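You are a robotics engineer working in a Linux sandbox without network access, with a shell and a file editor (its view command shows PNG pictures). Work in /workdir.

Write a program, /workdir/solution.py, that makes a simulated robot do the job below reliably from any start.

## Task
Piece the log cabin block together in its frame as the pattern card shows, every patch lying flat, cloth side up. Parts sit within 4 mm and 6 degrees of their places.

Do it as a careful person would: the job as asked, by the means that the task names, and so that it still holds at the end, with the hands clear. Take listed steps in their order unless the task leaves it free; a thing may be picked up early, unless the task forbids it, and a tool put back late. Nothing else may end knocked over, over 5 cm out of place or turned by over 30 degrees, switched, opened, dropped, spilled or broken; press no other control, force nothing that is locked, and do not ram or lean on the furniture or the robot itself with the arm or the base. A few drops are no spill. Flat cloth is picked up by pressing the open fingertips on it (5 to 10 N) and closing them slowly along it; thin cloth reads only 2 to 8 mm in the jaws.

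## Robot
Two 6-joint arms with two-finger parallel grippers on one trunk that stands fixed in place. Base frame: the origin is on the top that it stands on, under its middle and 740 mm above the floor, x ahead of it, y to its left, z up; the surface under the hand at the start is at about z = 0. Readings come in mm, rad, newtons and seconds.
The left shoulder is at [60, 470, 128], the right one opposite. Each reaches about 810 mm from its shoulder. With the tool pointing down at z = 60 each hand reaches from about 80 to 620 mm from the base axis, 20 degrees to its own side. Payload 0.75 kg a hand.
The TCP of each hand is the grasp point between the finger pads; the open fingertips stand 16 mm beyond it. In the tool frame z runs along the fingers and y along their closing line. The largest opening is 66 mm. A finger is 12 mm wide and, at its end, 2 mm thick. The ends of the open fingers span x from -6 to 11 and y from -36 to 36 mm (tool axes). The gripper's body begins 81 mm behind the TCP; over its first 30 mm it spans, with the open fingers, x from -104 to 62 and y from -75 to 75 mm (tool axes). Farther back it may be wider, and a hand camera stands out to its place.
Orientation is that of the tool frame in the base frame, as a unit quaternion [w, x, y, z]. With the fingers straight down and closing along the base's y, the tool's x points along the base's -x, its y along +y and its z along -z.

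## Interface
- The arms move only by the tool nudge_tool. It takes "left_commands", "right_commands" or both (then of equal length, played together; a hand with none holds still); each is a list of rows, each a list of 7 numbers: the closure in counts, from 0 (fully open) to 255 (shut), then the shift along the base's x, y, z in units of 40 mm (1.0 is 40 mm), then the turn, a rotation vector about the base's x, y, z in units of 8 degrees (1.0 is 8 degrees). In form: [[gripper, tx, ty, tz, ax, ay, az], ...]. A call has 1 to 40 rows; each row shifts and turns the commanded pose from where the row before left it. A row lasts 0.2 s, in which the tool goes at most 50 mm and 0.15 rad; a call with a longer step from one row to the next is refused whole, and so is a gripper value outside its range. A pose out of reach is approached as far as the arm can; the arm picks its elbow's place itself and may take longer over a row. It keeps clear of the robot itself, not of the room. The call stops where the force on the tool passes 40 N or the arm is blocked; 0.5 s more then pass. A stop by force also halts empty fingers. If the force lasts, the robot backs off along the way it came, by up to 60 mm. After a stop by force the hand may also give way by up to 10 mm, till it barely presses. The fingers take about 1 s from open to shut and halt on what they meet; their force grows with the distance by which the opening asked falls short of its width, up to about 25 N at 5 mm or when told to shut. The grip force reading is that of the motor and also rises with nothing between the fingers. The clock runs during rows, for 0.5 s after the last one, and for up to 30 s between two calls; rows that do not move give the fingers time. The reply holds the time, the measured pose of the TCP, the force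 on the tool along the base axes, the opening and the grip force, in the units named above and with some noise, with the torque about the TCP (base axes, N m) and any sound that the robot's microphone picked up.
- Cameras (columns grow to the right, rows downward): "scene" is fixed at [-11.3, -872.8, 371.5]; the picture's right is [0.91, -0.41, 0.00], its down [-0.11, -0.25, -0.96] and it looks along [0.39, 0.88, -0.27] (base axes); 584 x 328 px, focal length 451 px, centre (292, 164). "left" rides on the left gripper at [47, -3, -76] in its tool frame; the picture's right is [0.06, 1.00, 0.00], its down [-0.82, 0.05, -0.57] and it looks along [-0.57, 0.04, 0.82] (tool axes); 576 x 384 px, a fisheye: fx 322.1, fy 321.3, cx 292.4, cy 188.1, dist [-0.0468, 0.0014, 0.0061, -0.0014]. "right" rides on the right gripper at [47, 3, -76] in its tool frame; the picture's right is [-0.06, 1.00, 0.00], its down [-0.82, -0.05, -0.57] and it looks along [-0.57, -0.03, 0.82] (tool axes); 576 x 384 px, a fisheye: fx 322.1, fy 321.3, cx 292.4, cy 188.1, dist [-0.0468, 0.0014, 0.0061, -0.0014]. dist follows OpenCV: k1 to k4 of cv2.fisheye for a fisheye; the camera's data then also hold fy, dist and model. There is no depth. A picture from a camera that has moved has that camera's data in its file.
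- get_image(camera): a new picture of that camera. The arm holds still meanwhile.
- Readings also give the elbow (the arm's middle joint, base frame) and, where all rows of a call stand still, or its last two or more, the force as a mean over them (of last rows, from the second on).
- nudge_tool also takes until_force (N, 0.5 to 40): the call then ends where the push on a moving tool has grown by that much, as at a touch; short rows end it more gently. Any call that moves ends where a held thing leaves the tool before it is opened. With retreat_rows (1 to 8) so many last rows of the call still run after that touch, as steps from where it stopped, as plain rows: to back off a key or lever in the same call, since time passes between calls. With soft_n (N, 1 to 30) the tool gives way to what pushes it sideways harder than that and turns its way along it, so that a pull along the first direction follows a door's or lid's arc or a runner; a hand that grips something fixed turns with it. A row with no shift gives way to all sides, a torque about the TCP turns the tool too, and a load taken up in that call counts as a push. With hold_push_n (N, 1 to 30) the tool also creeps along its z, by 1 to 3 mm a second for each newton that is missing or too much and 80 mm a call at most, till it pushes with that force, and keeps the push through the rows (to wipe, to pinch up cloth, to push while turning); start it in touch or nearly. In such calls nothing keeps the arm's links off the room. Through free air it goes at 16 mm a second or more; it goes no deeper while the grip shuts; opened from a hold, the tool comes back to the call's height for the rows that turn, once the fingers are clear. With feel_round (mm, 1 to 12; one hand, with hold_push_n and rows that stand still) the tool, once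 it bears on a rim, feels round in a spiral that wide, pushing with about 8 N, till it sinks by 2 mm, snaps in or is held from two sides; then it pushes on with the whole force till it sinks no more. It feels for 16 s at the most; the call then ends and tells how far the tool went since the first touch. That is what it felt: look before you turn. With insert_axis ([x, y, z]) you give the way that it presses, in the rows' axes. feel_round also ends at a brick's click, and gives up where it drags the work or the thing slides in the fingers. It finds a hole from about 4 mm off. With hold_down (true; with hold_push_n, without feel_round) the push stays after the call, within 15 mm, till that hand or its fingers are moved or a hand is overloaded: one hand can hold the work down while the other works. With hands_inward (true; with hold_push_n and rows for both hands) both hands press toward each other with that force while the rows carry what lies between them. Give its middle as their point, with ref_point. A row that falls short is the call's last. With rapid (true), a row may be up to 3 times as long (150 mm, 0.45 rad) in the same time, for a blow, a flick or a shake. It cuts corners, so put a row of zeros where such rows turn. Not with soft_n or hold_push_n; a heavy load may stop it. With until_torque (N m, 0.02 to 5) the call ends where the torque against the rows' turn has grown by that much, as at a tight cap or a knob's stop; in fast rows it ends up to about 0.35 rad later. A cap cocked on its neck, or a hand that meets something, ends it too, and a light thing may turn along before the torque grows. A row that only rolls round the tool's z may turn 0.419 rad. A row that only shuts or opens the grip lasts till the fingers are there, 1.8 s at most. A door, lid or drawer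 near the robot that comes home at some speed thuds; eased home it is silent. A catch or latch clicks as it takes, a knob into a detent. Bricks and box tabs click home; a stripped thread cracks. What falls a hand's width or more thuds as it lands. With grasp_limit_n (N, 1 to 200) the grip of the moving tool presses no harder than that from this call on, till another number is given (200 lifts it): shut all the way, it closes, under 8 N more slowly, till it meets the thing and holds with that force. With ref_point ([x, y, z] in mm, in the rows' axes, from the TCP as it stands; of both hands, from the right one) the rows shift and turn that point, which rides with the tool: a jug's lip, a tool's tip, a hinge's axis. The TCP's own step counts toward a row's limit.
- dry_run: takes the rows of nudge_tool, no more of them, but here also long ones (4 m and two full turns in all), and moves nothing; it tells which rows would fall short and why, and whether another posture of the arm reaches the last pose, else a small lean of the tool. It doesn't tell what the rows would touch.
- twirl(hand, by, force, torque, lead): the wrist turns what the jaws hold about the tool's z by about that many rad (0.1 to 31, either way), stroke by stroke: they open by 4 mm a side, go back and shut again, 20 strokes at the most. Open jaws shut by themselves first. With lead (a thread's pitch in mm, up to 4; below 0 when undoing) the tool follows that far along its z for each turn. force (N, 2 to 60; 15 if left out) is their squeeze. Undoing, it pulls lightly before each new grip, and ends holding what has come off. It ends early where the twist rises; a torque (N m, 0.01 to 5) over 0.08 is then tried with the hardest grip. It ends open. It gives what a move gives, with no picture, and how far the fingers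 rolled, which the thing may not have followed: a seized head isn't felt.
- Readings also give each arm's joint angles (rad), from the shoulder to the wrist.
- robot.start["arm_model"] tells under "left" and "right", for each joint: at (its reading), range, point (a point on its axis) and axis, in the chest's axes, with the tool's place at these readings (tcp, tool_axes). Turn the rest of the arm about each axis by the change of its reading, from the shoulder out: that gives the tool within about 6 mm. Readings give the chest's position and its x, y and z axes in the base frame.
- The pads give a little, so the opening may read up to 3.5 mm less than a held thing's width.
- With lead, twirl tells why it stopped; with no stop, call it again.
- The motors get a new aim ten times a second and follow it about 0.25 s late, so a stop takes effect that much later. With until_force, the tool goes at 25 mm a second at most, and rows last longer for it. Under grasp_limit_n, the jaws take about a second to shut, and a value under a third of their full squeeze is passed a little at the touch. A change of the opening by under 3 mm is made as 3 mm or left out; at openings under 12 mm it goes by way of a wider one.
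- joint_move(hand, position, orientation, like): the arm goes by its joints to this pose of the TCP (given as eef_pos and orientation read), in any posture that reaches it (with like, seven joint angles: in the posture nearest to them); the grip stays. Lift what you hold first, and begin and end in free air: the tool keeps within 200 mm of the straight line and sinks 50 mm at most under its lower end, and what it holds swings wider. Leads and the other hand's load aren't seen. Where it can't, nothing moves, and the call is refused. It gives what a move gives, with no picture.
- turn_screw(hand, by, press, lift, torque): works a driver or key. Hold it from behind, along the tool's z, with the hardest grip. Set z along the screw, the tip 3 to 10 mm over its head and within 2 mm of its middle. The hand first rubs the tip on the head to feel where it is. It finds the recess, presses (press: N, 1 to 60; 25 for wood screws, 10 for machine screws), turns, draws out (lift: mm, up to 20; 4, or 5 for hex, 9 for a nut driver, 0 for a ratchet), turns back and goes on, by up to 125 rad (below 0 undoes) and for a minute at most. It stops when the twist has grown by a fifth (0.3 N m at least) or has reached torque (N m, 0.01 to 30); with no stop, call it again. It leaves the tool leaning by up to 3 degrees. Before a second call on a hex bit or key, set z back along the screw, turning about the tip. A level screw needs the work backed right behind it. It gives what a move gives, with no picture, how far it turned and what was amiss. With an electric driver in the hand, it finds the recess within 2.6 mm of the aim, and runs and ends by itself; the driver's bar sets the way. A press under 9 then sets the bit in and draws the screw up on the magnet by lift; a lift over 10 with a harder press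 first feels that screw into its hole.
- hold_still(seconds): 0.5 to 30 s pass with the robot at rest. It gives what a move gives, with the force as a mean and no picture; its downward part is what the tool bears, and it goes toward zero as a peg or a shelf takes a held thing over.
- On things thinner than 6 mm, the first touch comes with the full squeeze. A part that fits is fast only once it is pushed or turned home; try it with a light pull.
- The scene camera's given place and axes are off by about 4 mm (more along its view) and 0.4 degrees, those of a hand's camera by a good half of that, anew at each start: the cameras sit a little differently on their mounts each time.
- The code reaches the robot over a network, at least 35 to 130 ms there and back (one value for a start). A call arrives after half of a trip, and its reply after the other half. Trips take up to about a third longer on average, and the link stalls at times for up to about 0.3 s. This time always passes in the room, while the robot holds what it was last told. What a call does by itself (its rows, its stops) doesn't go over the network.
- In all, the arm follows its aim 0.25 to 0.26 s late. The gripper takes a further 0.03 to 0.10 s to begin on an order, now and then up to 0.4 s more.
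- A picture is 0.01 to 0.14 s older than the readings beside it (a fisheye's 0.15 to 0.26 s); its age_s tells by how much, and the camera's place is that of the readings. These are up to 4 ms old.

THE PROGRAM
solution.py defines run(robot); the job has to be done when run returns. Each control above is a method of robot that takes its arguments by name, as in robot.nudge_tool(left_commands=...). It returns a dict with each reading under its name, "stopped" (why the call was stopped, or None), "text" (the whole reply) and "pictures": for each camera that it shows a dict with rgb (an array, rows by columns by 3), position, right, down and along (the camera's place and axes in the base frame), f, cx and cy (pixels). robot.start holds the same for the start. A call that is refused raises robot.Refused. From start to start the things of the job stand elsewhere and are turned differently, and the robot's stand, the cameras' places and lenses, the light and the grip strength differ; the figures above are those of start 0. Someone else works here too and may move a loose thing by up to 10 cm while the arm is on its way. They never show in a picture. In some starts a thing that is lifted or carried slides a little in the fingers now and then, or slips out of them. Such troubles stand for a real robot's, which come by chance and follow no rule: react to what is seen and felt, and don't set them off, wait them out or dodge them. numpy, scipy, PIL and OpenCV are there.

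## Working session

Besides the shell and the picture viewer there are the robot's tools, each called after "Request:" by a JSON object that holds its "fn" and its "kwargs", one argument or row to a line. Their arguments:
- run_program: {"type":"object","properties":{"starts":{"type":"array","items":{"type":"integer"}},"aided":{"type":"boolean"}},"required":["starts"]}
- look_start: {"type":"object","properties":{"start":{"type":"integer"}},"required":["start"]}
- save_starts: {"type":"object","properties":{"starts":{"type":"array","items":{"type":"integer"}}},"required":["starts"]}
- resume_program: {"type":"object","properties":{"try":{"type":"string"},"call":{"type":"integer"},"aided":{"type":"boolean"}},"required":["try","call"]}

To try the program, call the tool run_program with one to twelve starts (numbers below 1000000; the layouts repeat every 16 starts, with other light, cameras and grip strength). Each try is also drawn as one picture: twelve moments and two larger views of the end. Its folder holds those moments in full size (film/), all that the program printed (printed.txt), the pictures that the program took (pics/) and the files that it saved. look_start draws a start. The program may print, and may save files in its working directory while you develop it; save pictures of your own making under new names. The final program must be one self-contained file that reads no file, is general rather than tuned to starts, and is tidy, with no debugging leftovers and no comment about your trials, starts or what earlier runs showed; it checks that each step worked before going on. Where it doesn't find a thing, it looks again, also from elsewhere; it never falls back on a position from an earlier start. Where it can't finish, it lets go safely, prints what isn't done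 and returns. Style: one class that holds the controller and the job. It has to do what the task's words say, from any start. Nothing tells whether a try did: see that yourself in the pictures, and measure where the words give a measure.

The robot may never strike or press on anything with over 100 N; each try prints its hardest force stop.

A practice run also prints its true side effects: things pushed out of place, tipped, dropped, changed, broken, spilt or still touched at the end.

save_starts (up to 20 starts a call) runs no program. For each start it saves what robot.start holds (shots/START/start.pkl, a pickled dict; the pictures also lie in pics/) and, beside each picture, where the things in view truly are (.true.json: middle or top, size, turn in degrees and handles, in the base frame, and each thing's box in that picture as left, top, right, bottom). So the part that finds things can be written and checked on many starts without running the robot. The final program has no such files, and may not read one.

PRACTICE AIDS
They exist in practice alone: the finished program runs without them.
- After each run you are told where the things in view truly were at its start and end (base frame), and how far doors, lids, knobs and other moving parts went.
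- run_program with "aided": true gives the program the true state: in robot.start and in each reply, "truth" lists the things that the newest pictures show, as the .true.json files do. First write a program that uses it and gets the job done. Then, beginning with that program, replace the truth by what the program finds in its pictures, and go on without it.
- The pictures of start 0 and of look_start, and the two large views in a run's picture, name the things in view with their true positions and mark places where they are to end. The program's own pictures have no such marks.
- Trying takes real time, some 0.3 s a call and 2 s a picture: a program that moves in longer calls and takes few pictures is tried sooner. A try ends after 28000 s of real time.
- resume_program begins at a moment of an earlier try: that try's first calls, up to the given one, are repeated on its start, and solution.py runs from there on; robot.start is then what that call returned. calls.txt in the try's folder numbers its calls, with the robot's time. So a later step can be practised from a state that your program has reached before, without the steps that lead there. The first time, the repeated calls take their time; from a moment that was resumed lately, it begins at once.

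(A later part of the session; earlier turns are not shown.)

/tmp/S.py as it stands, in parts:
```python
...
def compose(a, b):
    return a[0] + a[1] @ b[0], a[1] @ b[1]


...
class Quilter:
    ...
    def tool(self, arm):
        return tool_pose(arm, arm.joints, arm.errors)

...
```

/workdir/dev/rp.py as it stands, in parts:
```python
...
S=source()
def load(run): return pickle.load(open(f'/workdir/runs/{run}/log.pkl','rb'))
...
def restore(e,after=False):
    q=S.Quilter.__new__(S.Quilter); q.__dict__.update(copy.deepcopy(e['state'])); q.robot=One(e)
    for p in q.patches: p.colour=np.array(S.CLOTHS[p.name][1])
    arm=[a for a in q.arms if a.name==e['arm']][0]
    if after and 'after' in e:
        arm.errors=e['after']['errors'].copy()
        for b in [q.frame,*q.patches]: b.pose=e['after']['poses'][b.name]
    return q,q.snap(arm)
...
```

```bash
cd /workdir; cat src/e_job.py; cat src/x_dev1.py src/x_run1.py
```

```text
    # ---------------------------------------------------------------- planning

    def heights(self, points, without):
        """The height of whatever lies at these places, one patch left out."""
        above = np.r_[points[:, :2].mean(0), 1e5]
        directions = np.c_[points[:, :2], np.full(len(points), THICK)] - above
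        directions /= np.linalg.norm(directions, axis=1, keepdims=True)
        boxes = [box for box in self.boxes() if box.body is not without]
        return above[2] + directions[:, 2] * cast(above, directions, boxes)[2]

    def under_fingers(self, pose, opening, patch):
        """The greatest height of anything but the patch below the fingertips, from shut on it to open."""
        across = np.linspace(WIDTH / 2 + 0.5, opening / 2 + 4, 8)
        points = np.array(list(itertools.product((-5, 0, 4, 8, 13), np.r_[across, -across], TIP[2:])))
        return self.heights(carry(pose, points), patch).max() + BEVEL[2]

    @staticmethod
    def holds(patch):
        """Ways to hold a patch, as a cost and the tool's pose in the patch's axes."""
        alongs = [along for along in (0, -12, 12, -24, 24) if abs(along) < patch.half[0] - 12]
        for lean, along in itertools.product(np.radians(range(-25, 26, 5)), alongs):
            axes = tool_axes(0, lean)
            tip = np.array([along, 0, THICK / 2 - GRIP_DEPTH + 2 * abs(np.sin(lean))])
            yield (lean / 0.26) ** 2 + (along / 15) ** 2, (tip - axes @ TIP, axes)

    def stance(self, arm, patch, pose, hold):
        """The strain of holding a patch so at a pose, and the easiest of its look-alike turns."""
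        spins = np.arange(0, 2 * np.pi - 0.1, np.pi / 2 if patch.cells == 1 else np.pi)
        return min((self.strain(arm, compose(spun(pose, spin), hold), 6), spin) for spin in spins)

    def cheapest(self, arm, patch, start, goals):
        """For each goal, the arm's cheapest way to move the patch there from the start."""
        takes = [(cost, hold, *self.stance(arm, patch, start, hold)) for cost, hold in self.holds(patch)]
        takes = sorted((take for take in takes if take[2] < np.inf), key=lambda take: take[0] + take[2])
        for goal in goals:
            best = SimpleNamespace(cost=np.inf)
            for cost, hold, strain, spin in takes:
                if cost + strain >= best.cost or np.linalg.norm(goal[0] - arm.shoulder) > 700:
                    break
                end_strain, end_spin = self.stance(arm, patch, goal, hold)
                if cost + strain + end_strain < best.cost:
                    best = SimpleNamespace(cost=cost + strain + end_strain, arm=arm, hold=hold, spin=spin,
                                           goal=spun(goal, end_spin), final=True)
            yield best

    def free_spots(self, patch):
        """Places near the middle where the patch can be put down with room for the fingers."""
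        reach = patch.half[:2] + [9, 16]
        plan = np.array(list(itertools.product(np.linspace(-reach[0], reach[0], 4 + 2 * patch.cells),
                                               np.linspace(-reach[1], reach[1], 5), (0,))))
        middle = self.frame.pose[0]
        for x, y, yaw in itertools.product(range(-200, 161, 20), range(-160, 161, 20),
                                           np.radians((0, 60, 90, 120))):
            pose = lying(middle[0] + x, middle[1] + y, yaw)
            if abs(pose[0][1]) < 150:
                heights = self.heights(carry(pose, plan), patch)
                if np.ptp(heights) < 1 and heights.max() < FLOOR + 1:
                    yield raised(pose, heights.mean())

    def plan(self, patch):
        """The next move of a patch: to its slot, or first to where the other arm can take it."""
        slot = compose(self.frame.pose, lying(*patch.slot, FLOOR))
        moves = [next(self.cheapest(arm, patch, patch.pose, [slot])) for arm in self.arms]
        if min(move.cost for move in moves) > 3:
            spots = list(self.free_spots(patch))
            onward = np.min([[move.cost for move in self.cheapest(arm, patch, slot, spots)]
                             for arm in self.arms], axis=0)
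            for arm in self.arms:
                for move, rest in zip(self.cheapest(arm, patch, patch.pose, spots), onward):
                    move.cost, move.final = move.cost + rest + 3, False
                    moves.append(move)
        best = min(moves, key=lambda move: move.cost)
        if best.cost == np.inf:
            raise Trouble(f"no arm can bring the {patch.name} patch to its slot")
        return best

    def extent(self, patch, pose):
        """The lowest and highest x and y of a patch at this pose, in the frame's axes."""
        points = carry(compose(invert(self.frame.pose), pose), corners(patch.half))[:, :2]
        return points.min(0), points.max(0)

    def way_in(self, patch, goal):
        """Where a patch goes down between its neighbours, and where it is then to lie."""
        place = np.array(patch.slot[:2])
        half = np.abs(about_z(patch.slot[2]) @ patch.half)[:2]
        low, high = half - INNER, INNER - half
        for other in self.patches:
            if other is not patch and other.pose is not None:
                first, last = self.extent(other, other.pose)
                for axis, across in ((0, 1), (1, 0)):
                    if first[across] < place[across] + half[across] - 6 and \
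                            last[across] > place[across] - half[across] + 6:
                        if first[axis] + last[axis] < 2 * place[axis]:
                            low[axis] = max(low[axis], last[axis] + half[axis])
                        else:
                            high[axis] = min(high[axis], first[axis] - half[axis])
        rounds = np.round(np.abs(place) / PITCH).astype(int)
        wish = place + np.sign(place) * np.take(OUTWARD, rounds) * (half < PITCH / 2)
        wish = np.where(high - low < 10, (low + high) / 2, wish)
        poses = []
        for gap, stray in ((3.0, 4.0), (0.4, 2.4)):
            gap = np.minimum(gap, (high - low) / 2)
            x, y = np.clip(np.clip(wish, low + gap, high - gap), place - stray, place + stray)
            yaw = np.pi / 2 * round((yaw_of(goal[1]) - yaw_of(self.frame.pose[1])) / (np.pi / 2))
            poses.append(compose(self.frame.pose, lying(x, y, yaw, FLOOR)))
        return poses

    # ---------------------------------------------------------------- handling

    def confirmed(self, view, patch):
        found = np.array(view.support.get(patch.name, [np.nan]))
        return not np.isnan(found).all() and np.nanmin(found) > 0.4

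    def pick(self, patch, move):
        arm = move.arm

        def grip_pose():
            return compose(spun(patch.pose, move.spin), move.hold)

        self.take_turn(arm)
        arm.grip = round(255 * (1 - 46 / FULL_OPENING))
        self.travel(arm, self.within_reach(arm, raised(grip_pose(), GRIP_DEPTH + 20)))
        self.loosen(patch.index, 0.7 * RESTING)
        if not self.confirmed(self.look(arm), patch):
            raise Trouble(f"the {patch.name} patch is not where it was")
        self.settle(arm, raised(grip_pose(), GRIP_DEPTH + 6), 2, 3, tries=2)
        if not self.settle(arm, grip_pose(), 1.5, 0.7) and not self.settle(arm, grip_pose(), 3, 1.5, tries=0):
            raise Trouble(f"the fingers do not get down round the {patch.name} patch")
        self.set_opening(arm, 0)
        if abs(arm.opening - WIDTH + 1.5) > 4:
            raise Trouble(f"the fingers closed to {arm.opening} mm on the {patch.name} patch")
        position, axes = compose(invert(self.tool(arm)), spun(patch.pose, move.spin))
        position[1] = 0
        axes = about_y(np.arctan2(-axes[2, 0], axes[0, 0]))
        self.put(patch, (position, axes), (1.5, 0.6, 1.0, 0.02, 0.02, 0.015))
        patch.holder, arm.load = arm, patch

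    def let_go(self, arm, doubt):
        """Open the fingers a little and draw them up."""
        patch = arm.load
        position, axes = compose(self.tool(arm), patch.pose)
        patch.holder = arm.load = None
        base = self.heights(position[None], patch)[0]
        self.put(patch, lying(*position[:2], yaw_of(axes), base), doubt * RESTING)
        self.set_opening(arm, WIDTH + 7)
        self.glide(arm, raised(self.tool(arm), 14))
        arm.grip = 0
        self.rise(arm)

    def lay(self, patch, move):
        arm = patch.holder

        def tool_for(pose):
            return compose(pose, invert(patch.pose))

        def way():
            return self.way_in(patch, move.goal) if move.final else (move.goal, move.goal)

        def watch(doubt):
            self.loosen(patch.index, doubt * np.array([1, 0.2, 0.7, 0.005, 0.015, 0.005]))
            if not self.confirmed(self.look(arm), patch):
                raise Trouble(f"the {patch.name} patch is not seen in the fingers")

        self.travel(arm, self.within_reach(arm, tool_for(raised(way()[0], CARRY_HEIGHT - FLOOR))))
        watch(2.0)
        self.settle(arm, tool_for(raised(way()[0], THICK + 4)), 1.5, 2, tries=3)
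        watch(0.3)
        self.settle(arm, tool_for(raised(way()[0], THICK + 3)), 0.7, 1.5)
        entry, rest = way()
        tips = carry(tool_for(rest), TIP_EDGES[1])[:, 2].min()
        lift = max(0.7, self.under_fingers(tool_for(rest), WIDTH + 7, patch) + 1.5 - tips)
        self.settle(arm, tool_for(raised(entry, lift)), 2.5, 2, tries=3)
        watch(0.3)
        self.settle(arm, tool_for(raised(way()[1], lift)), 0.7, 1.0, tries=4)
        self.let_go(arm, 1.0)


# ---- development harness
import pickle, copy, traceback
np.set_printoptions(suppress=True, linewidth=200, precision=2)
ORDER = "red cream yellow green teal pink white blue purple orange beige brown black".split()


class Spy:
    def __init__(self, robot):
        self.r, self.start, self.truth, self.t, self.n = robot, robot.start, {}, 0, 0
        self.note(robot.start)

    def note(self, reply):
        if 'truth' in reply:
            self.truth.update({t['name'].split()[0]: t for t in reply['truth']})
            self.fresh = {t['name'].split()[0]: t for t in reply['truth']}
        self.t = reply.get('t', self.t)
        if reply.get('stopped'):
            print('STOP', reply['stopped'], '|', reply['text'][:300].replace('\n', ' ; '))
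        return reply

    def __getattr__(self, name):
        def call(**kw):
            self.n += 1
            return self.note(getattr(self.r, name)(**kw))
        return call


def dump_state(self):
    return copy.deepcopy({k: v for k, v in self.__dict__.items() if k in ('arms', 'frame', 'patches', 'doubt', 'card')})


class Dev(Quilter):
    def __init__(self, robot):
        super().__init__(Spy(robot))
        self.record = []

    def say(self, *a):
        print('[%.0f #%d]' % (self.robot.t, self.robot.n), *a)

    def snap(self, arm):
        view = super().snap(arm)
        state = dump_state(self)
        state['doubt'] = state['doubt'].astype(np.float64)
        self.record.append(dict(n=self.robot.n, arm=arm.name, picture=view.lens, state=state, truth=dict(self.robot.truth)))
        return view

    def keep(self, view, fit):
        before = self.camera(view)
        super().keep(view, fit)
        d = twist_to(before, self.camera(view))
        self.record[-1]['after'] = dict(errors=view.arm.errors.copy(), poses={b.name: b.pose for b in [self.frame, *self.patches]})
        held = view.arm.load
        self.say('look', view.arm.name[0], 'dcam', d[:3].round(1), (d[3:] * 1e3).round(0), ' '.join('%s:%.1f/%.1f' % (k[:3], *v) for k, v in sorted(fit.support.items())),
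                 ('held', held.pose[0], (1e3 * turn_of(held.pose[1] @ DOWN)).round(0)) if held else '')

    def settle(self, arm, pose, level=0.6, height=1.2, tries=6, learn=True):
        self.trace = []
        ok = super().settle(arm, pose, level, height, tries, learn)
        self.say('  settle', ok, ' '.join(self.trace))
        self.trace = None
        return ok

    trace = None

    def glide(self, arm, pose, learn=True):
        super().glide(arm, pose, learn)
        if self.trace is not None:
            d = twist_to(pose, self.tool(arm))
            self.trace.append('(%.1f %.1f %.1f|%.0f)' % (*d[:3], 1e3 * d[5]))

    def travel(self, arm, goal):
        super().travel(arm, goal)
        d = twist_to(tool_pose(arm, goal, arm.errors), self.tool(arm))
        self.say('  travel', arm.name[0], self.tool(arm)[0].round(0), 'err', d[:3].round(1), (d[3:] * 1e3).round(0), 'fr', arm.friction)

    def true_pose(self, name):
        t = self.robot.truth[name]
        return np.array(t['centre']), about_z(np.radians(t['yaw']))

    def use_truth(self):
        t = self.robot.truth
        self.put(self.frame, (self.true_pose('block')[0] * [1, 1, 0], np.eye(3)), (3, 3, 0.1, 0.001, 0.001, 0.01))
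        c, a = self.true_pose('pattern')
        axes = a @ about_z(np.pi / 2)
        self.card = (c * [1, 1, 0] + axes @ [-96.2, 0, 0] + axes @ about_y(-CARD_SLOPE) @ [151, 0, 0], axes @ about_y(-CARD_SLOPE))
        slots = dict(zip(ORDER, log_cabin(3, 1)))
        for p in self.patches:
            p.slot = slots[p.name]

    def truth_patches(self):
        for p in self.patches:
            if p.pose is None and p.name in self.robot.truth:
                self.put(p, self.true_pose(p.name), 2 * RESTING)

    def save(self):
        pickle.dump(self.record, open('log.pkl', 'wb'))

def run(robot):
    q = Dev(robot)
    try:
        q.use_truth()
        for arm in q.arms:
            side = np.sign(arm.shoulder[1])
            for i, (heading, slant) in enumerate(((-1, 0.4), (0.7, 0.3), (-2.6, 0.4), (2.1, 0.0))):
                q.face(arm, q.frame.pose[0], 300, side * heading, slant)
                view = q.snap(arm)
                if i == 0:
                    q.say('tips', q.find_fingertips(view), arm.errors[MOUNT])
                q.keep(view, q.match(view))
            q.truth_patches()
            if side > 0:
                q.face(arm, np.array([660, 0, 20]), 400, 0, 0.9); q.look(arm)
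            for x, y in ((480, 150), (500, 400), (220, 420), (170, 150)):
                q.face(arm, np.array([x, side * y, 9]), 380, None, 0.2); q.look(arm)
        P = {p.name: p for p in q.patches}
        for name in ORDER[::-1][:NUM]:
            patch = P[name]
            while True:
                move = q.plan(patch)
                q.say('====', name, move.arm.name, 'cost %.1f' % move.cost, 'final', move.final, 'lean %.0f' % np.degrees(np.arcsin(move.hold[1][0, 2])), move.hold[0], move.goal[0])
                axes = compose(spun(patch.pose, move.spin), move.hold)[1]
                q.face(move.arm, patch.pose[0], 160 + patch.half[0], yaw_of(-axes), 0.5)
                q.loosen(patch.index, 2 * RESTING)
                q.look(move.arm)
                q.pick(patch, move)
                q.say('width', move.arm.opening)
                q.lay(patch, move)
                q.look(move.arm)
                t = q.robot.truth[name]
                est = compose(invert(q.frame.pose), patch.pose)
                F = q.robot.truth['block']['centre']
                q.say('PLACED', name, 'est', est[0][:2] - patch.slot[:2], '%.1f' % np.degrees(wrap(yaw_of(est[1]), np.pi / 2)), 'true', np.subtract(t['centre'][:2], F[:2]) - patch.slot[:2], t['centre'][2], wrap(t['yaw'], 90), t['tilt'])
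                if move.final:
                    break
    except Exception:
        traceback.print_exc(file=__import__('sys').stdout)
    finally:
        q.save()
NUM = 3
```

```bash
cd /workdir; cat dev/rp.py dev/fake.py dev/mont.py; cat runs/007_start0/printed.txt | cut -c1-260; cat tab.py
```

```text
"""replay recorded pictures against the current source"""
import sys,pickle,copy,types,numpy as np,cv2,glob
from mont import mont
def source(extra=()):
    import os
    parts=[p for p in ['a_head','b_arm','c_see','d_find','e_job','f_main','x_dev1'] if os.path.exists(f'/workdir/src/{p}.py')]+list(extra)
    m=types.ModuleType('S'); src=''.join(open(f'/workdir/src/{p}.py').read() for p in parts); open('/tmp/S.py','w').write(src); exec(compile(src,'/tmp/S.py','exec'),m.__dict__); m.time=types.SimpleNamespace(sleep=lambda t:None); return m
S=source()
def load(run): return pickle.load(open(f'/workdir/runs/{run}/log.pkl','rb'))
class One:
    def __init__(s,e): s.e=e
    def get_image(s,camera): return {'pictures':{camera:s.e['picture']}}
def restore(e,after=False):
    q=S.Quilter.__new__(S.Quilter); q.__dict__.update(copy.deepcopy(e['state'])); q.robot=One(e)
    for p in q.patches: p.colour=np.array(S.CLOTHS[p.name][1])
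    arm=[a for a in q.arms if a.name==e['arm']][0]
    if after and 'after' in e:
        arm.errors=e['after']['errors'].copy()
        for b in [q.frame,*q.patches]: b.pose=e['after']['poses'][b.name]
    return q,q.snap(arm)
def draw(q,view,fit,scale=1,gamma=0.8):
    im=(255*(view.lens['rgb'][...,::-1]/255)**gamma).astype(np.uint8); im=cv2.resize(im,None,fx=scale,fy=scale,interpolation=cv2.INTER_CUBIC)
    if hasattr(fit,'outline'):
        o=fit.outline; u=o.pixels[:,2]+o.normals*fit.moved[:,None]
        for p,t,s in zip(u,fit.trust,fit.seen):
            if s: cv2.circle(im,tuple(((p+.5)*scale-.5).round().astype(int).tolist()),1,(0,255,0) if t>0.5 else (0,0,255),-1)
    return im
if __name__=='__main__':
    L=load(sys.argv[1]); ims=[]; sc=float(sys.argv[2])
    for n in map(int,sys.argv[3:]):
        e=[e for e in L if e['n']==n][0]; q,v=restore(e); fit=q.match(v); im=draw(q,v,fit,sc); cv2.putText(im,str(n),(5,im.shape[0]-8),0,0.6,(0,255,255),1); ims.append(im)
        print(n,{k:np.round(x,2) for k,x in fit.support.items()})
    cv2.imwrite('/workdir/pics/a.png',mont(ims,2 if sc>1.2 else 3))
"""kinematic stand-in robot for catching coding errors: perfect tracking, pictures are plain."""
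import sys,pickle,numpy as np
sys.path.insert(0,'/workdir')
import solution as S
from scipy.spatial.transform import Rotation as Ro
import cv2
class Fake:
    def __init__(s,n):
        s.start=pickle.load(open(f'/workdir/runs/004_start{n}/log.pkl','rb'))[0][2]; s.q=S.Dev(s); s.q.use_truth(); s.q.truth_patches(); s.t=0
        s.state={a.name:a for a in s.q.arms}; s.cmd={a.name:a.aim for a in s.q.arms}
    def reply(s):
        r={'t':s.t,'stopped':None,'text':''}
        for n,a in s.state.items():
            p,R=s.q.tool(a); j=np.zeros(7); j[S.JOINTS]=a.joints
            r.update({n+'_eef_pos':p,n+'_orientation':np.roll(Ro.from_matrix(R).as_quat(),1),n+'_joint angles':j,n+'_width':a.opening})
        return r
    def nudge_tool(s,**kw):
        (k,rows),=kw.items(); n=k.split('_')[0]; a=s.state[n]; assert len(rows)<=40
        for r in rows:
            d=np.array(r[1:])*np.repeat([40,np.radians(8)],3); assert np.linalg.norm(d[:3])<50 and np.linalg.norm(d[3:])<0.15
            s.cmd[n]=S.shifted(s.cmd[n],d); s.t+=0.2
        s.t+=0.5; lim=a.limits; a.limits=lim*2+[-1,1]; a.links=a.links; j=S.joints_for(a,s.cmd[n]); a.limits=lim
        if j is not None: a.joints=j+S.GIVE*S.gravity_load(a,j)
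        w=65.9*(1-r[0]/255)
        if w<20 and not a.load:
            tip=S.carry(s.q.tool(a),S.TIP); p=min(s.q.patches,key=lambda p:np.linalg.norm(p.pose[0]-tip)); p.pose=S.compose(S.invert(s.q.tool(a)),p.pose); p.holder=a; a.load=p
        if w>28 and a.load:
            p=a.load; x=S.compose(s.q.tool(a),p.pose); p.holder=a.load=None; p.pose=S.lying(*x[0][:2],S.yaw_of(x[1]),s.q.heights(x[0][None],p)[0])
        a.opening=26 if a.load else w
        return s.reply()
    def get_image(s,camera):
        a=s.state[camera]; pic=dict(s.start['pictures'][camera]); cam=S.camera_pose(a,a.joints,a.errors)
        px=np.indices((192,288))[::-1].reshape(2,-1).T*2.+0.5; B=s.q.boxes(); f,top,_=S.cast(cam[0],S.rays(pic,cam,px),B)
        im=(np.array([b.colour for b in B])[f]*np.where(top,1,.5)[:,None]*[190,170,135]).reshape(192,288,3); im=cv2.resize(im.astype(np.float32),(576,384))
        im[cv2.erode(s.q.finger_mask(a,pic),np.ones((11,11),np.uint8))>0]=35
        pic.update(rgb=im.clip(0,255).astype(np.uint8),position=cam[0],right=cam[1][:,0],down=cam[1][:,1],along=cam[1][:,2]); return {'pictures':{camera:pic},'stopped':None}
if __name__=='__main__':
    S.NUM=int(sys.argv[2]); S.time.sleep=lambda t:None; S.run(Fake(int(sys.argv[1])))
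import sys,cv2,numpy as np
def mont(ims,cols=3):
    h=max(i.shape[0] for i in ims); w=max(i.shape[1] for i in ims)
    ims=[cv2.copyMakeBorder(i,0,h-i.shape[0],0,w-i.shape[1],0) for i in ims]
    while len(ims)%cols: ims.append(ims[0]*0)
    return np.vstack([np.hstack(ims[i:i+cols]) for i in range(0,len(ims),cols)])
if __name__=='__main__':
    ims=[]
    for f in sys.argv[3:]:
        i=cv2.imread(f); cv2.putText(i,f.split('/')[-1],(5,i.shape[0]-8),0,0.5,(0,255,255),1); ims.append(i)
    cv2.imwrite(sys.argv[1],mont(ims,int(sys.argv[2])))
[2 #1]   travel r [ 301. -469.  256.] err [ 0.6  0.7 -2. ] [-4.  5.  0.] fr [1.   1.01 0.99 1.   1.   1.  ]
[6 #2]   travel l [316.  88. 186.] err [ 0.7 -0.1 -2.6] [ 9. -5. -0.] fr [1.   1.03 0.99 0.99 1.   1.  ]
[6 #3] tips True [ 0.24  0.05 -1.98  0.   -0.   -0.  ]
[6 #3] look l dcam [-2.5 -1.  -0.6] [ 50. -40.  17.] fra:0.7/0.7 
[10 #4]   travel l [266.   9. 186.] err [-0.3 -0.2 -2.1] [-4.  4. -2.] fr [1.   1.01 1.01 0.97 1.02 1.01]
[10 #5] look l dcam [6.2 1.1 2.4] [12. 19. -2.] fra:0.8/0.8 
[15 #6]   travel l [387.  98. 188.] err [-0.4  0.3 -0.2] [-4. -6.  0.] fr [1.01 0.98 1.   0.96 1.   1.01]
[15 #7] look l dcam [ 1.1 -2.1 -1.5] [ 2. 10.  7.] fra:0.8/0.8 
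[20 #8]   travel l [348.  10. 211.] err [ 1.7 -1.   1.3] [-2. -3. -0.] fr [1.02 0.98 1.01 0.96 1.   1.01]
[20 #9] look l dcam [-0.   0.4 -0.3] [-0.  0.  2.] fra:0.9/0.9 
[29 #10]   travel l [401.   3. 191.] err [ 1.4 -0.5  1.6] [ -1. -10.  -3.] fr [1.01 0.98 0.99 0.95 1.01 1.02]
[29 #11] look l dcam [-0.3 -1.6  0.6] [-9. -0.  1.] bei:0.9/0.9 fra:0.7/0.8 gre:0.9/0.9 pin:0.9/nan pur:0.9/0.9 red:0.9/0.9 tea:0.8/0.8 whi:0.9/0.6 
[35 #12]   travel l [473. 164. 299.] err [-0.4 -0.4  0.4] [-8. -6.  0.] fr [1.01 0.97 0.99 0.94 1.   1.02]
[35 #13] look l dcam [ 1.1  0.6 -1.9] [ 2. -2. -2.] bei:0.5/0.9 bla:0.9/0.9 fra:0.9/0.8 ora:0.9/nan pin:0.7/0.8 pur:0.8/0.9 yel:0.9/0.9 
[38 #14]   travel l [524. 374. 298.] err [1.1 0.5 0.6] [-6. -1.  1.] fr [1.01 0.98 0.99 0.97 1.01 1.02]
[38 #15] look l dcam [-0.7 -0.4  1.9] [ 4. -6.  2.] bei:0.9/nan bla:0.9/0.9 blu:0.9/0.9 cre:nan/0.5 fra:0.8/0.8 pin:0.9/0.9 pur:0.5/0.8 yel:0.9/0.9 
[42 #16]   travel l [208. 387. 298.] err [0.6 0.  0.8] [ 2. -1.  6.] fr [1.   0.98 0.99 0.97 1.01 1.04]
[42 #17] look l dcam [ 1.3  1.1 -0.4] [-1. -3. -2.] bei:0.2/0.8 bla:nan/nan blu:0.8/0.8 pur:0.9/0.8 yel:0.9/0.9 
[46 #18]   travel l [134. 162. 297.] err [-2.5  0.3  0.1] [-7.  2.  1.] fr [1.   1.   1.01 0.99 1.02 1.04]
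[46 #19] look l dcam [-0.5 -1.1 -0.5] [ 2.  1. -0.] bei:0.9/nan bla:0.9/0.6 fra:0.9/0.8 pur:0.9/nan red:0.9/nan 
[50 #20]   travel l [303. 470. 258.] err [2.4 0.1 0.3] [-3. -3. -3.] fr [0.99 1.01 1.02 0.99 1.02 1.04]
[54 #21]   travel r [314. -78. 189.] err [-1.1  0.4 -0.5] [ 4.  1. -1.] fr [1.   1.03 1.   0.99 0.99 1.  ]
[54 #22] tips True [-1.05 -0.12  0.35 -0.   -0.    0.  ]
[54 #22] look r dcam [-2.8  1.1 -0.7] [31.  1. 17.] bei:0.9/nan bla:0.9/0.9 blu:0.9/nan cre:0.8/0.8 fra:0.8/0.8 pin:0.9/nan pur:0.9/0.9 tea:0.8/0.7 whi:0.9/0.9 
[58 #23]   travel r [271. -22. 189.] err [ 1.5 -0.1 -0.4] [2. 0. 4.] fr [1.   1.03 1.   1.   1.   1.02]
[58 #24] look r dcam [ 1.3 -0.1 -0.5] [2. 1. 1.] bla:0.9/0.9 bro:0.9/nan fra:0.8/0.8 ora:0.8/0.9 pur:0.9/0.8 red:0.9/0.9 whi:0.9/0.9 
[63 #25]   travel r [387. -86. 189.] err [ 0.5 -0.8 -0.6] [-6. -3. -3.] fr [1.   1.03 1.   0.98 1.   1.03]
[63 #26] look r dcam [ 0.8 -0.1 -0.9] [0. 4. 1.] bei:0.9/nan bla:0.9/0.9 blu:0.9/nan fra:0.7/0.7 ora:0.9/0.9 pin:0.9/nan red:0.8/0.7 yel:nan/0.9 
[68 #27]   travel r [346.   2. 213.] err [-0.4  1.   2.1] [ 6. -5.  4.] fr [0.98 0.99 1.01 0.98 0.99 1.02]
[68 #28] look r dcam [ 0.4 -0.8 -0. ] [ 2. -1.  0.] bei:0.9/nan bla:0.9/0.9 blu:0.8/nan fra:0.9/0.9 ora:0.8/0.9 red:0.9/0.8 tea:0.9/0.8 yel:0.9/0.9 
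[71 #29]   travel r [ 465. -148.  302.] err [ 0.6 -0.6  1.9] [ 2. -9.  0.] fr [0.98 0.96 1.   0.98 1.   1.02]
[71 #30] look r dcam [-0.3 -0.4 -0.2] [-1.  0. -1.] bro:0.9/nan cre:0.9/0.9 fra:0.8/0.8 gre:0.9/nan ora:0.9/0.9 pin:0.9/nan pur:0.8/0.9 red:0.8/0.7 tea:0.8/0.8 whi:0.6/0.8 
[74 #31]   travel r [ 532. -415.  299.] err [ 0.4  0.2 -0. ] [-0. -0.  2.] fr [0.98 0.96 1.   0.98 1.   1.02]
[74 #32] look r dcam [-0.5  0.8 -0. ] [-3. -3.  1.] bro:0.9/0.9 cre:0.8/0.9 fra:0.7/0.9 gre:0.7/0.9 ora:0.7/0.9 tea:0.8/0.8 whi:0.8/0.9 
[78 #33]   travel r [ 240. -449.  300.] err [ 0.5 -0.3  0.9] [ 2. -1.  0.] fr [0.99 0.96 1.   0.99 1.01 1.02]
[78 #34] look r dcam [ 0.4 -0.7  0.3] [ 0. -1. -1.] bro:0.9/0.9 fra:0.8/0.8 gre:0.9/0.9 ora:0.9/0.9 tea:0.9/0.8 
[81 #35]   travel r [ 190. -179.  299.] err [-0.3 -0.7 -0.1] [1. 0. 1.] fr [0.99 0.97 1.01 0.98 1.01 1.02]
[81 #36] look r dcam [-1.5  0.3 -0.5] [-0. -2. -1.] bla:0.9/nan bro:nan/nan cre:0.9/0.9 fra:0.7/0.8 ora:0.7/0.9 red:0.9/0.9 whi:0.9/0.9 yel:nan/0.9 
[81 #36] ==== black left cost 0.0 final True lean 0 [ 4.   0.  16.7] [275.77   4.72  16.  ]
[87 #37]   travel r [ 301. -469.  259.] err [0.4 1.4 0.5] [-2. -2. -1.] fr [1.   0.98 1.02 0.98 1.01 1.02]
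[90 #38]   travel l [186. 178. 161.] err [-0.6 -0.8  0.8] [ 3. -6.  2.] fr [0.99 1.01 1.02 0.99 1.02 1.03]
[90 #39] look l dcam [-0.3  2.2 -1. ] [-2. -3. -2.] bei:0.9/nan bla:0.8/0.6 fra:0.9/0.9 pin:0.9/nan pur:0.7/nan yel:0.8/0.9 
[93 #40]   travel l [265. 176.  54.] err [-0.4 -0.6 -0.1] [-1. -1. -1.] fr [1.   1.01 1.03 0.99 1.02 1.03]
[93 #41] look l dcam [-0.3  0.   0.4] [ 1. -2.  2.] bla:0.9/0.9 fra:0.9/0.8 pur:0.8/nan 
[95 #42]   settle True (-0.1 -0.4 -0.2|-2)
[96 #43]   settle True (0.7 0.2 0.3|2)
[97 #44] width 26.3
[103 #46]   travel l [277.  -0.  78.] err [-0.  -0.9 -0.6] [ 3. -5. -2.] fr [1.02 1.04 1.03 0.96 1.04 1.01]
[103 #47] look l dcam [ 0.1 -0.3  0.4] [-1. -0.  1.] bla:0.8/0.8 bro:0.9/nan fra:nan/0.9 ora:0.9/0.9 ('held', array([ 4.87,  0.13, 14.44]), array([-10.,  -5.,  -0.]))
[106 #49]   settle True (-0.6 1.8 -1.3|-0) (0.9 0.0 -1.1|1)
[106 #50] look l dcam [-0.2  0.2 -0.1] [-1. -0.  0.] bla:0.8/0.8 fra:0.8/0.9 ora:0.9/0.9 ('held', array([ 5.82,  0.06, 13.97]), array([-13.,  -4.,  -1.]))
[112 #55]   settle True (0.7 1.0 0.2|1) (-0.5 -1.1 -0.1|-5) (-1.0 1.5 0.0|3) (0.6 -0.0 -0.0|2) (-0.2 -0.4 -0.5|-2)
[113 #56]   settle True (-0.6 1.1 0.6|-2)
[113 #57] look l dcam [0.1 0.  0.2] [-0.  0.  1.] bla:0.5/0.9 fra:0.9/0.8 ora:0.9/0.9 ('held', array([ 5.33,  0.07, 13.71]), array([-10., -17.,  -2.]))
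[115 #59]   settle True (1.2 0.4 -0.5|3) (0.5 0.1 -0.7|1)
[119 #63] look l dcam [ 0.6  0.6 -0.3] [-0.  1. -1.] bla:0.5/0.9 bro:0.9/nan cre:0.9/nan fra:0.9/0.8 gre:nan/nan ora:0.9/0.9 whi:0.9/nan 
[119 #63] PLACED black est [-1.11 -1.85] -0.1 true [-1. -1.] 17.0 0.0 0
[119 #63] ==== brown right cost 3.0 final False lean 0 [ 4.   0.  16.7] [159.86   5.28   9.  ]
[124 #64]   travel l [300. 469. 259.] err [-0.1 -0.8  1.3] [-1. -1. -8.] fr [1.13 1.   0.85 0.98 0.99 1.02]
[127 #65]   travel r [ 201. -362.  149.] err [-0.4 -0.2  0.6] [ 1.  0. -0.] fr [1.   0.98 1.03 0.99 1.01 1.02]
[127 #66] look r dcam [ 0.5  0.4 -0.4] [-2. -3.  0.] bro:0.9/0.6 fra:0.8/0.7 gre:0.9/0.9 ora:0.8/0.9 tea:0.9/nan whi:0.9/0.9 
[130 #67]   travel r [ 273. -358.   55.] err [-0.6  0.6  1.5] [ 5. -8.  5.] fr [1.03 1.01 1.03 1.   1.   1.  ]
[130 #68] look r dcam [ 0.3 -0.5 -0. ] [ 1. -0. -2.] bro:0.9/0.9 gre:0.9/0.8 ora:0.8/nan tea:0.9/0.8 
[131 #69]   settle True (1.6 0.9 0.4|0)
[132 #70]   settle True (1.0 0.4 0.7|-0)
[134 #71] width 26.3
STOP stopped in row 5 (right hand): the held thing left the tool; the commanded pose is now the measured one | t: 137.4 ; left_eef_pos: [298.2, 466.1, 260.0] ; left_orientation: [0.018, 0.017, 0.999, -0.024] ; left_contact_force: [0.9, -0.8, -0.1] ; left_wrist
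Traceback (most recent call last):
  File "solution.py", line 1051, in run
    q.lay(patch, move)
    ~~~~~^^^^^^^^^^^^^
  File "solution.py", line 911, in lay
    self.travel(arm, self.within_reach(arm, tool_for(raised(way()[0], CARRY_HEIGHT - FLOOR))))
    ~~~~~~~~~~~^^^^^^^^^^^^^^^^^^^^^^^^^^^^^^^^^^^^^^^^^^^^^^^^^^^^^^^^^^^^^^^^^^^^^^^^^^^^^^^
  File "solution.py", line 996, in travel
    super().travel(arm, goal)
    ~~~~~~~~~~~~~~^^^^^^^^^^^
  File "solution.py", line 508, in travel
    return self.follow(arm, path + [goal])
           ~~~~~~~~~~~^^^^^^^^^^^^^^^^^^^^
  File "solution.py", line 408, in follow
    self.play(arm, rows)
    ~~~~~~~~~^^^^^^^^^^^
  File "solution.py", line 387, in play
    raise Trouble(f"the {arm.name} arm stopped: {reply['stopped']}")
<run_path>.Trouble: the right arm stopped: stopped in row 5 (right hand): the held thing left the tool; the commanded pose is now the measured one
import json,pickle,glob
import numpy as np
for s in range(16):
    T={}
    for c in ['scene','left','right']:
        for t in json.load(open(f'shots/{s}/pics/000_{c}.true.json'))['things']:
            T[t['name']]=t
    st=pickle.load(open(f'shots/{s}/start.pkl','rb'))
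    print('==',s,st['left_eef_pos'],st['right_eef_pos'],st['pictures']['scene']['position'],st['pictures']['scene']['f'],st['pictures']['left']['f'],st['chest position'])
    print('  '+'; '.join(f"{n.split()[0]} {int(t['size'][0])}x{int(t['size'][1])}x{int(t['size'][2])} ({t['centre'][0]:.0f},{t['centre'][1]:.0f},{t['centre'][2]:.0f}) {t['yaw']:.0f}"+(f" tilt{t['tilt']}" if t['tilt'] else '') for n,t in T.items()))
```

View /workdir/start0/pics/000_scene.png

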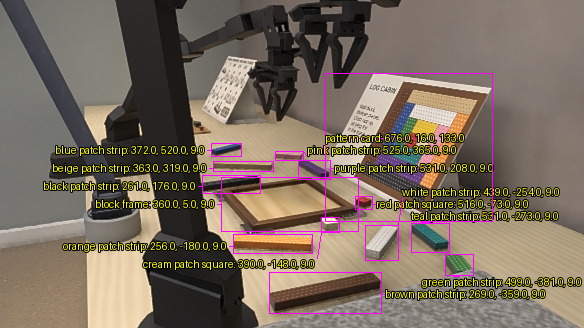

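View /workdir/start0/pics/000_left.png

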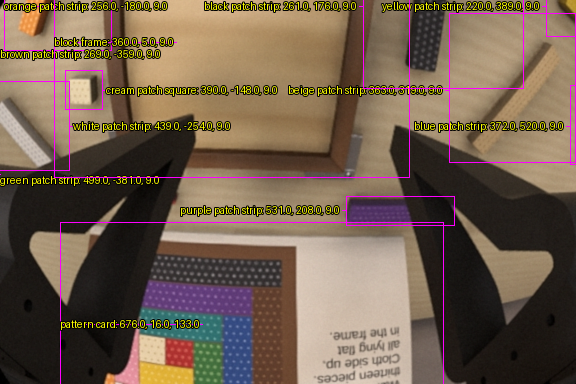

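```bash
cd /workdir/dev; cat > t14.py <<'E'
from rp import *
L=load('007_start0')
for e in L:
    if e['n']<39: continue
    q,v=restore(e,True)
    for p in q.patches:
        if p.name in('black','brown'):
            pose=S.compose(q.tool(p.holder),p.pose) if p.holder else p.pose
            t=e['truth'][p.name]
            print(e['n'],e['arm'][0],p.name,'held' if p.holder else '    ',pose[0].round(1),t['centre'],t['yaw'],t['tilt'],'tool',q.tool(v.arm)[0].round(1),'frame',q.frame.pose[0].round(1))
print(L[-1]['truth']['black'],L[-1]['truth']['block'])
E
python3 t14.py; cat ../runs/007_start0/calls.txt | tail -30 | cut -c1-200
```

```text
39 l brown      [ 269.2 -359.1    9. ] [269.0, -359.0, 9.0] 177.0 0 tool [186.4 179.9 160. ] frame [359.8   4.8   0. ]
39 l black      [261.  176.1   9.1] [261.0, 176.0, 9.0] 2.0 0 tool [186.4 179.9 160. ] frame [359.8   4.8   0. ]
41 l brown      [ 269.2 -359.1    9. ] [269.0, -359.0, 9.0] 177.0 0 tool [264.2 174.9  54.5] frame [359.8   4.8   0. ]
41 l black      [260.6 176.2   9.2] [261.0, 176.0, 9.0] 2.0 0 tool [264.2 174.9  54.5] frame [359.8   4.8   0. ]
47 l brown      [ 269.2 -359.1    9. ] [269.0, -359.0, 9.0] 177.0 0 tool [276.6  -1.7  78.6] frame [359.9   4.8   0. ]
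47 l black held [276.8   3.3  64.2] [277.0, 3.0, 63.0] -90.0 0 tool [276.6  -1.7  78.6] frame [359.9   4.8   0. ]
50 l brown      [ 269.2 -359.1    9. ] [269.0, -359.0, 9.0] 177.0 0 tool [277.4  -0.5  51.4] frame [359.8   4.8   0. ]
50 l black held [277.3   5.4  37.5] [278.0, 4.0, 36.0] -90.0 0 tool [277.4  -0.5  51.4] frame [359.8   4.8   0. ]
57 l brown      [ 269.2 -359.1    9. ] [269.0, -359.0, 9.0] 177.0 0 tool [276.4  -0.6  35.5] frame [359.8   4.8   0. ]
57 l black held [276.2   4.8  21.8] [276.0, 4.0, 20.0] -90.0 2 tool [276.4  -0.6  35.5] frame [359.8   4.8   0. ]
63 l brown      [ 269.  -358.6    8.9] [269.0, -359.0, 9.0] 177.0 0 tool [272.7  -2.5  72.1] frame [359.9   5.3   0. ]
63 l black      [274.8   3.3  16.1] [275.0, 4.0, 17.0] -90.0 0 tool [272.7  -2.5  72.1] frame [359.9   5.3   0. ]
66 r brown      [ 269.3 -358.6    9. ] [269.0, -359.0, 9.0] 177.0 0 tool [ 202.4 -361.6  149.1] frame [359.9   5.3   0. ]
66 r black      [274.7   3.3  16.1] [275.0, 4.0, 17.0] -90.0 0 tool [ 202.4 -361.6  149.1] frame [359.9   5.3   0. ]
68 r brown      [ 269.  -358.1    9. ] [269.0, -359.0, 9.0] 177.0 0 tool [ 272.7 -358.9   54.9] frame [359.9   5.3   0. ]
68 r black      [274.8   3.3  16.1] [275.0, 4.0, 17.0] -90.0 0 tool [ 272.7 -358.9   54.9] frame [359.9   5.3   0. ]
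{'name': 'black patch strip', 'centre': [275.0, 4.0, 17.0], 'size': [195.0, 27.0, 18.0], 'yaw': -90.0, 'tilt': 0, 'foot_top_z': [8.0, 26.0]} {'name': 'block frame', 'centre': [360.0, 5.0, 9.0], 'size': [234.0, 234.0, 18.0], 'yaw': -90.0, 'tilt': 0, 'foot_top_z': [0.0, 18.0]}
44 97.0 s nudge_tool
45 98.9 s nudge_tool
46 103.3 s nudge_tool
47 103.6 s get_image
48 105.1 s nudge_tool
49 106.2 s nudge_tool
50 106.4 s get_image
51 107.5 s nudge_tool
52 108.6 s nudge_tool
53 109.6 s nudge_tool
54 110.6 s nudge_tool
55 111.6 s nudge_tool
56 112.8 s nudge_tool
57 113.1 s get_image
58 114.2 s nudge_tool
59 115.2 s nudge_tool
60 116.7 s nudge_tool
61 117.9 s nudge_tool
62 119.1 s nudge_tool
63 119.4 s get_image
64 124.5 s nudge_tool
65 127.1 s nudge_tool
66 127.4 s get_image
67 129.6 s nudge_tool
68 129.9 s get_image
69 131.2 s nudge_tool
70 132.4 s nudge_tool
71 134.1 s nudge_tool
72 135.9 s nudge_tool
73 137.4 s nudge_tool
```

```bash
cd /workdir/dev; python3 rp.py 007_start0 1.5 41 47 57 63
```

```text
41 {np.str_('frame'): array([0.89, 0.82]), np.str_('black'): array([0.87, 0.91]), np.str_('purple'): array([0.84,  nan])}
47 {np.str_('orange'): array([0.86, 0.89]), np.str_('frame'): array([ nan, 0.88]), np.str_('brown'): array([0.91,  nan]), np.str_('black'): array([0.83, 0.78])}
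57 {np.str_('orange'): array([0.85, 0.89]), np.str_('frame'): array([0.87, 0.8 ]), np.str_('black'): array([0.51, 0.89])}
63 {np.str_('cream'): array([0.91,  nan]), np.str_('black'): array([0.51, 0.91]), np.str_('orange'): array([0.86, 0.86]), np.str_('brown'): array([0.9, nan]), np.str_('frame'): array([0.85, 0.81]), np.str_('white'): array([0.9, nan]), np.str_('green'): array([nan, nan])}
```

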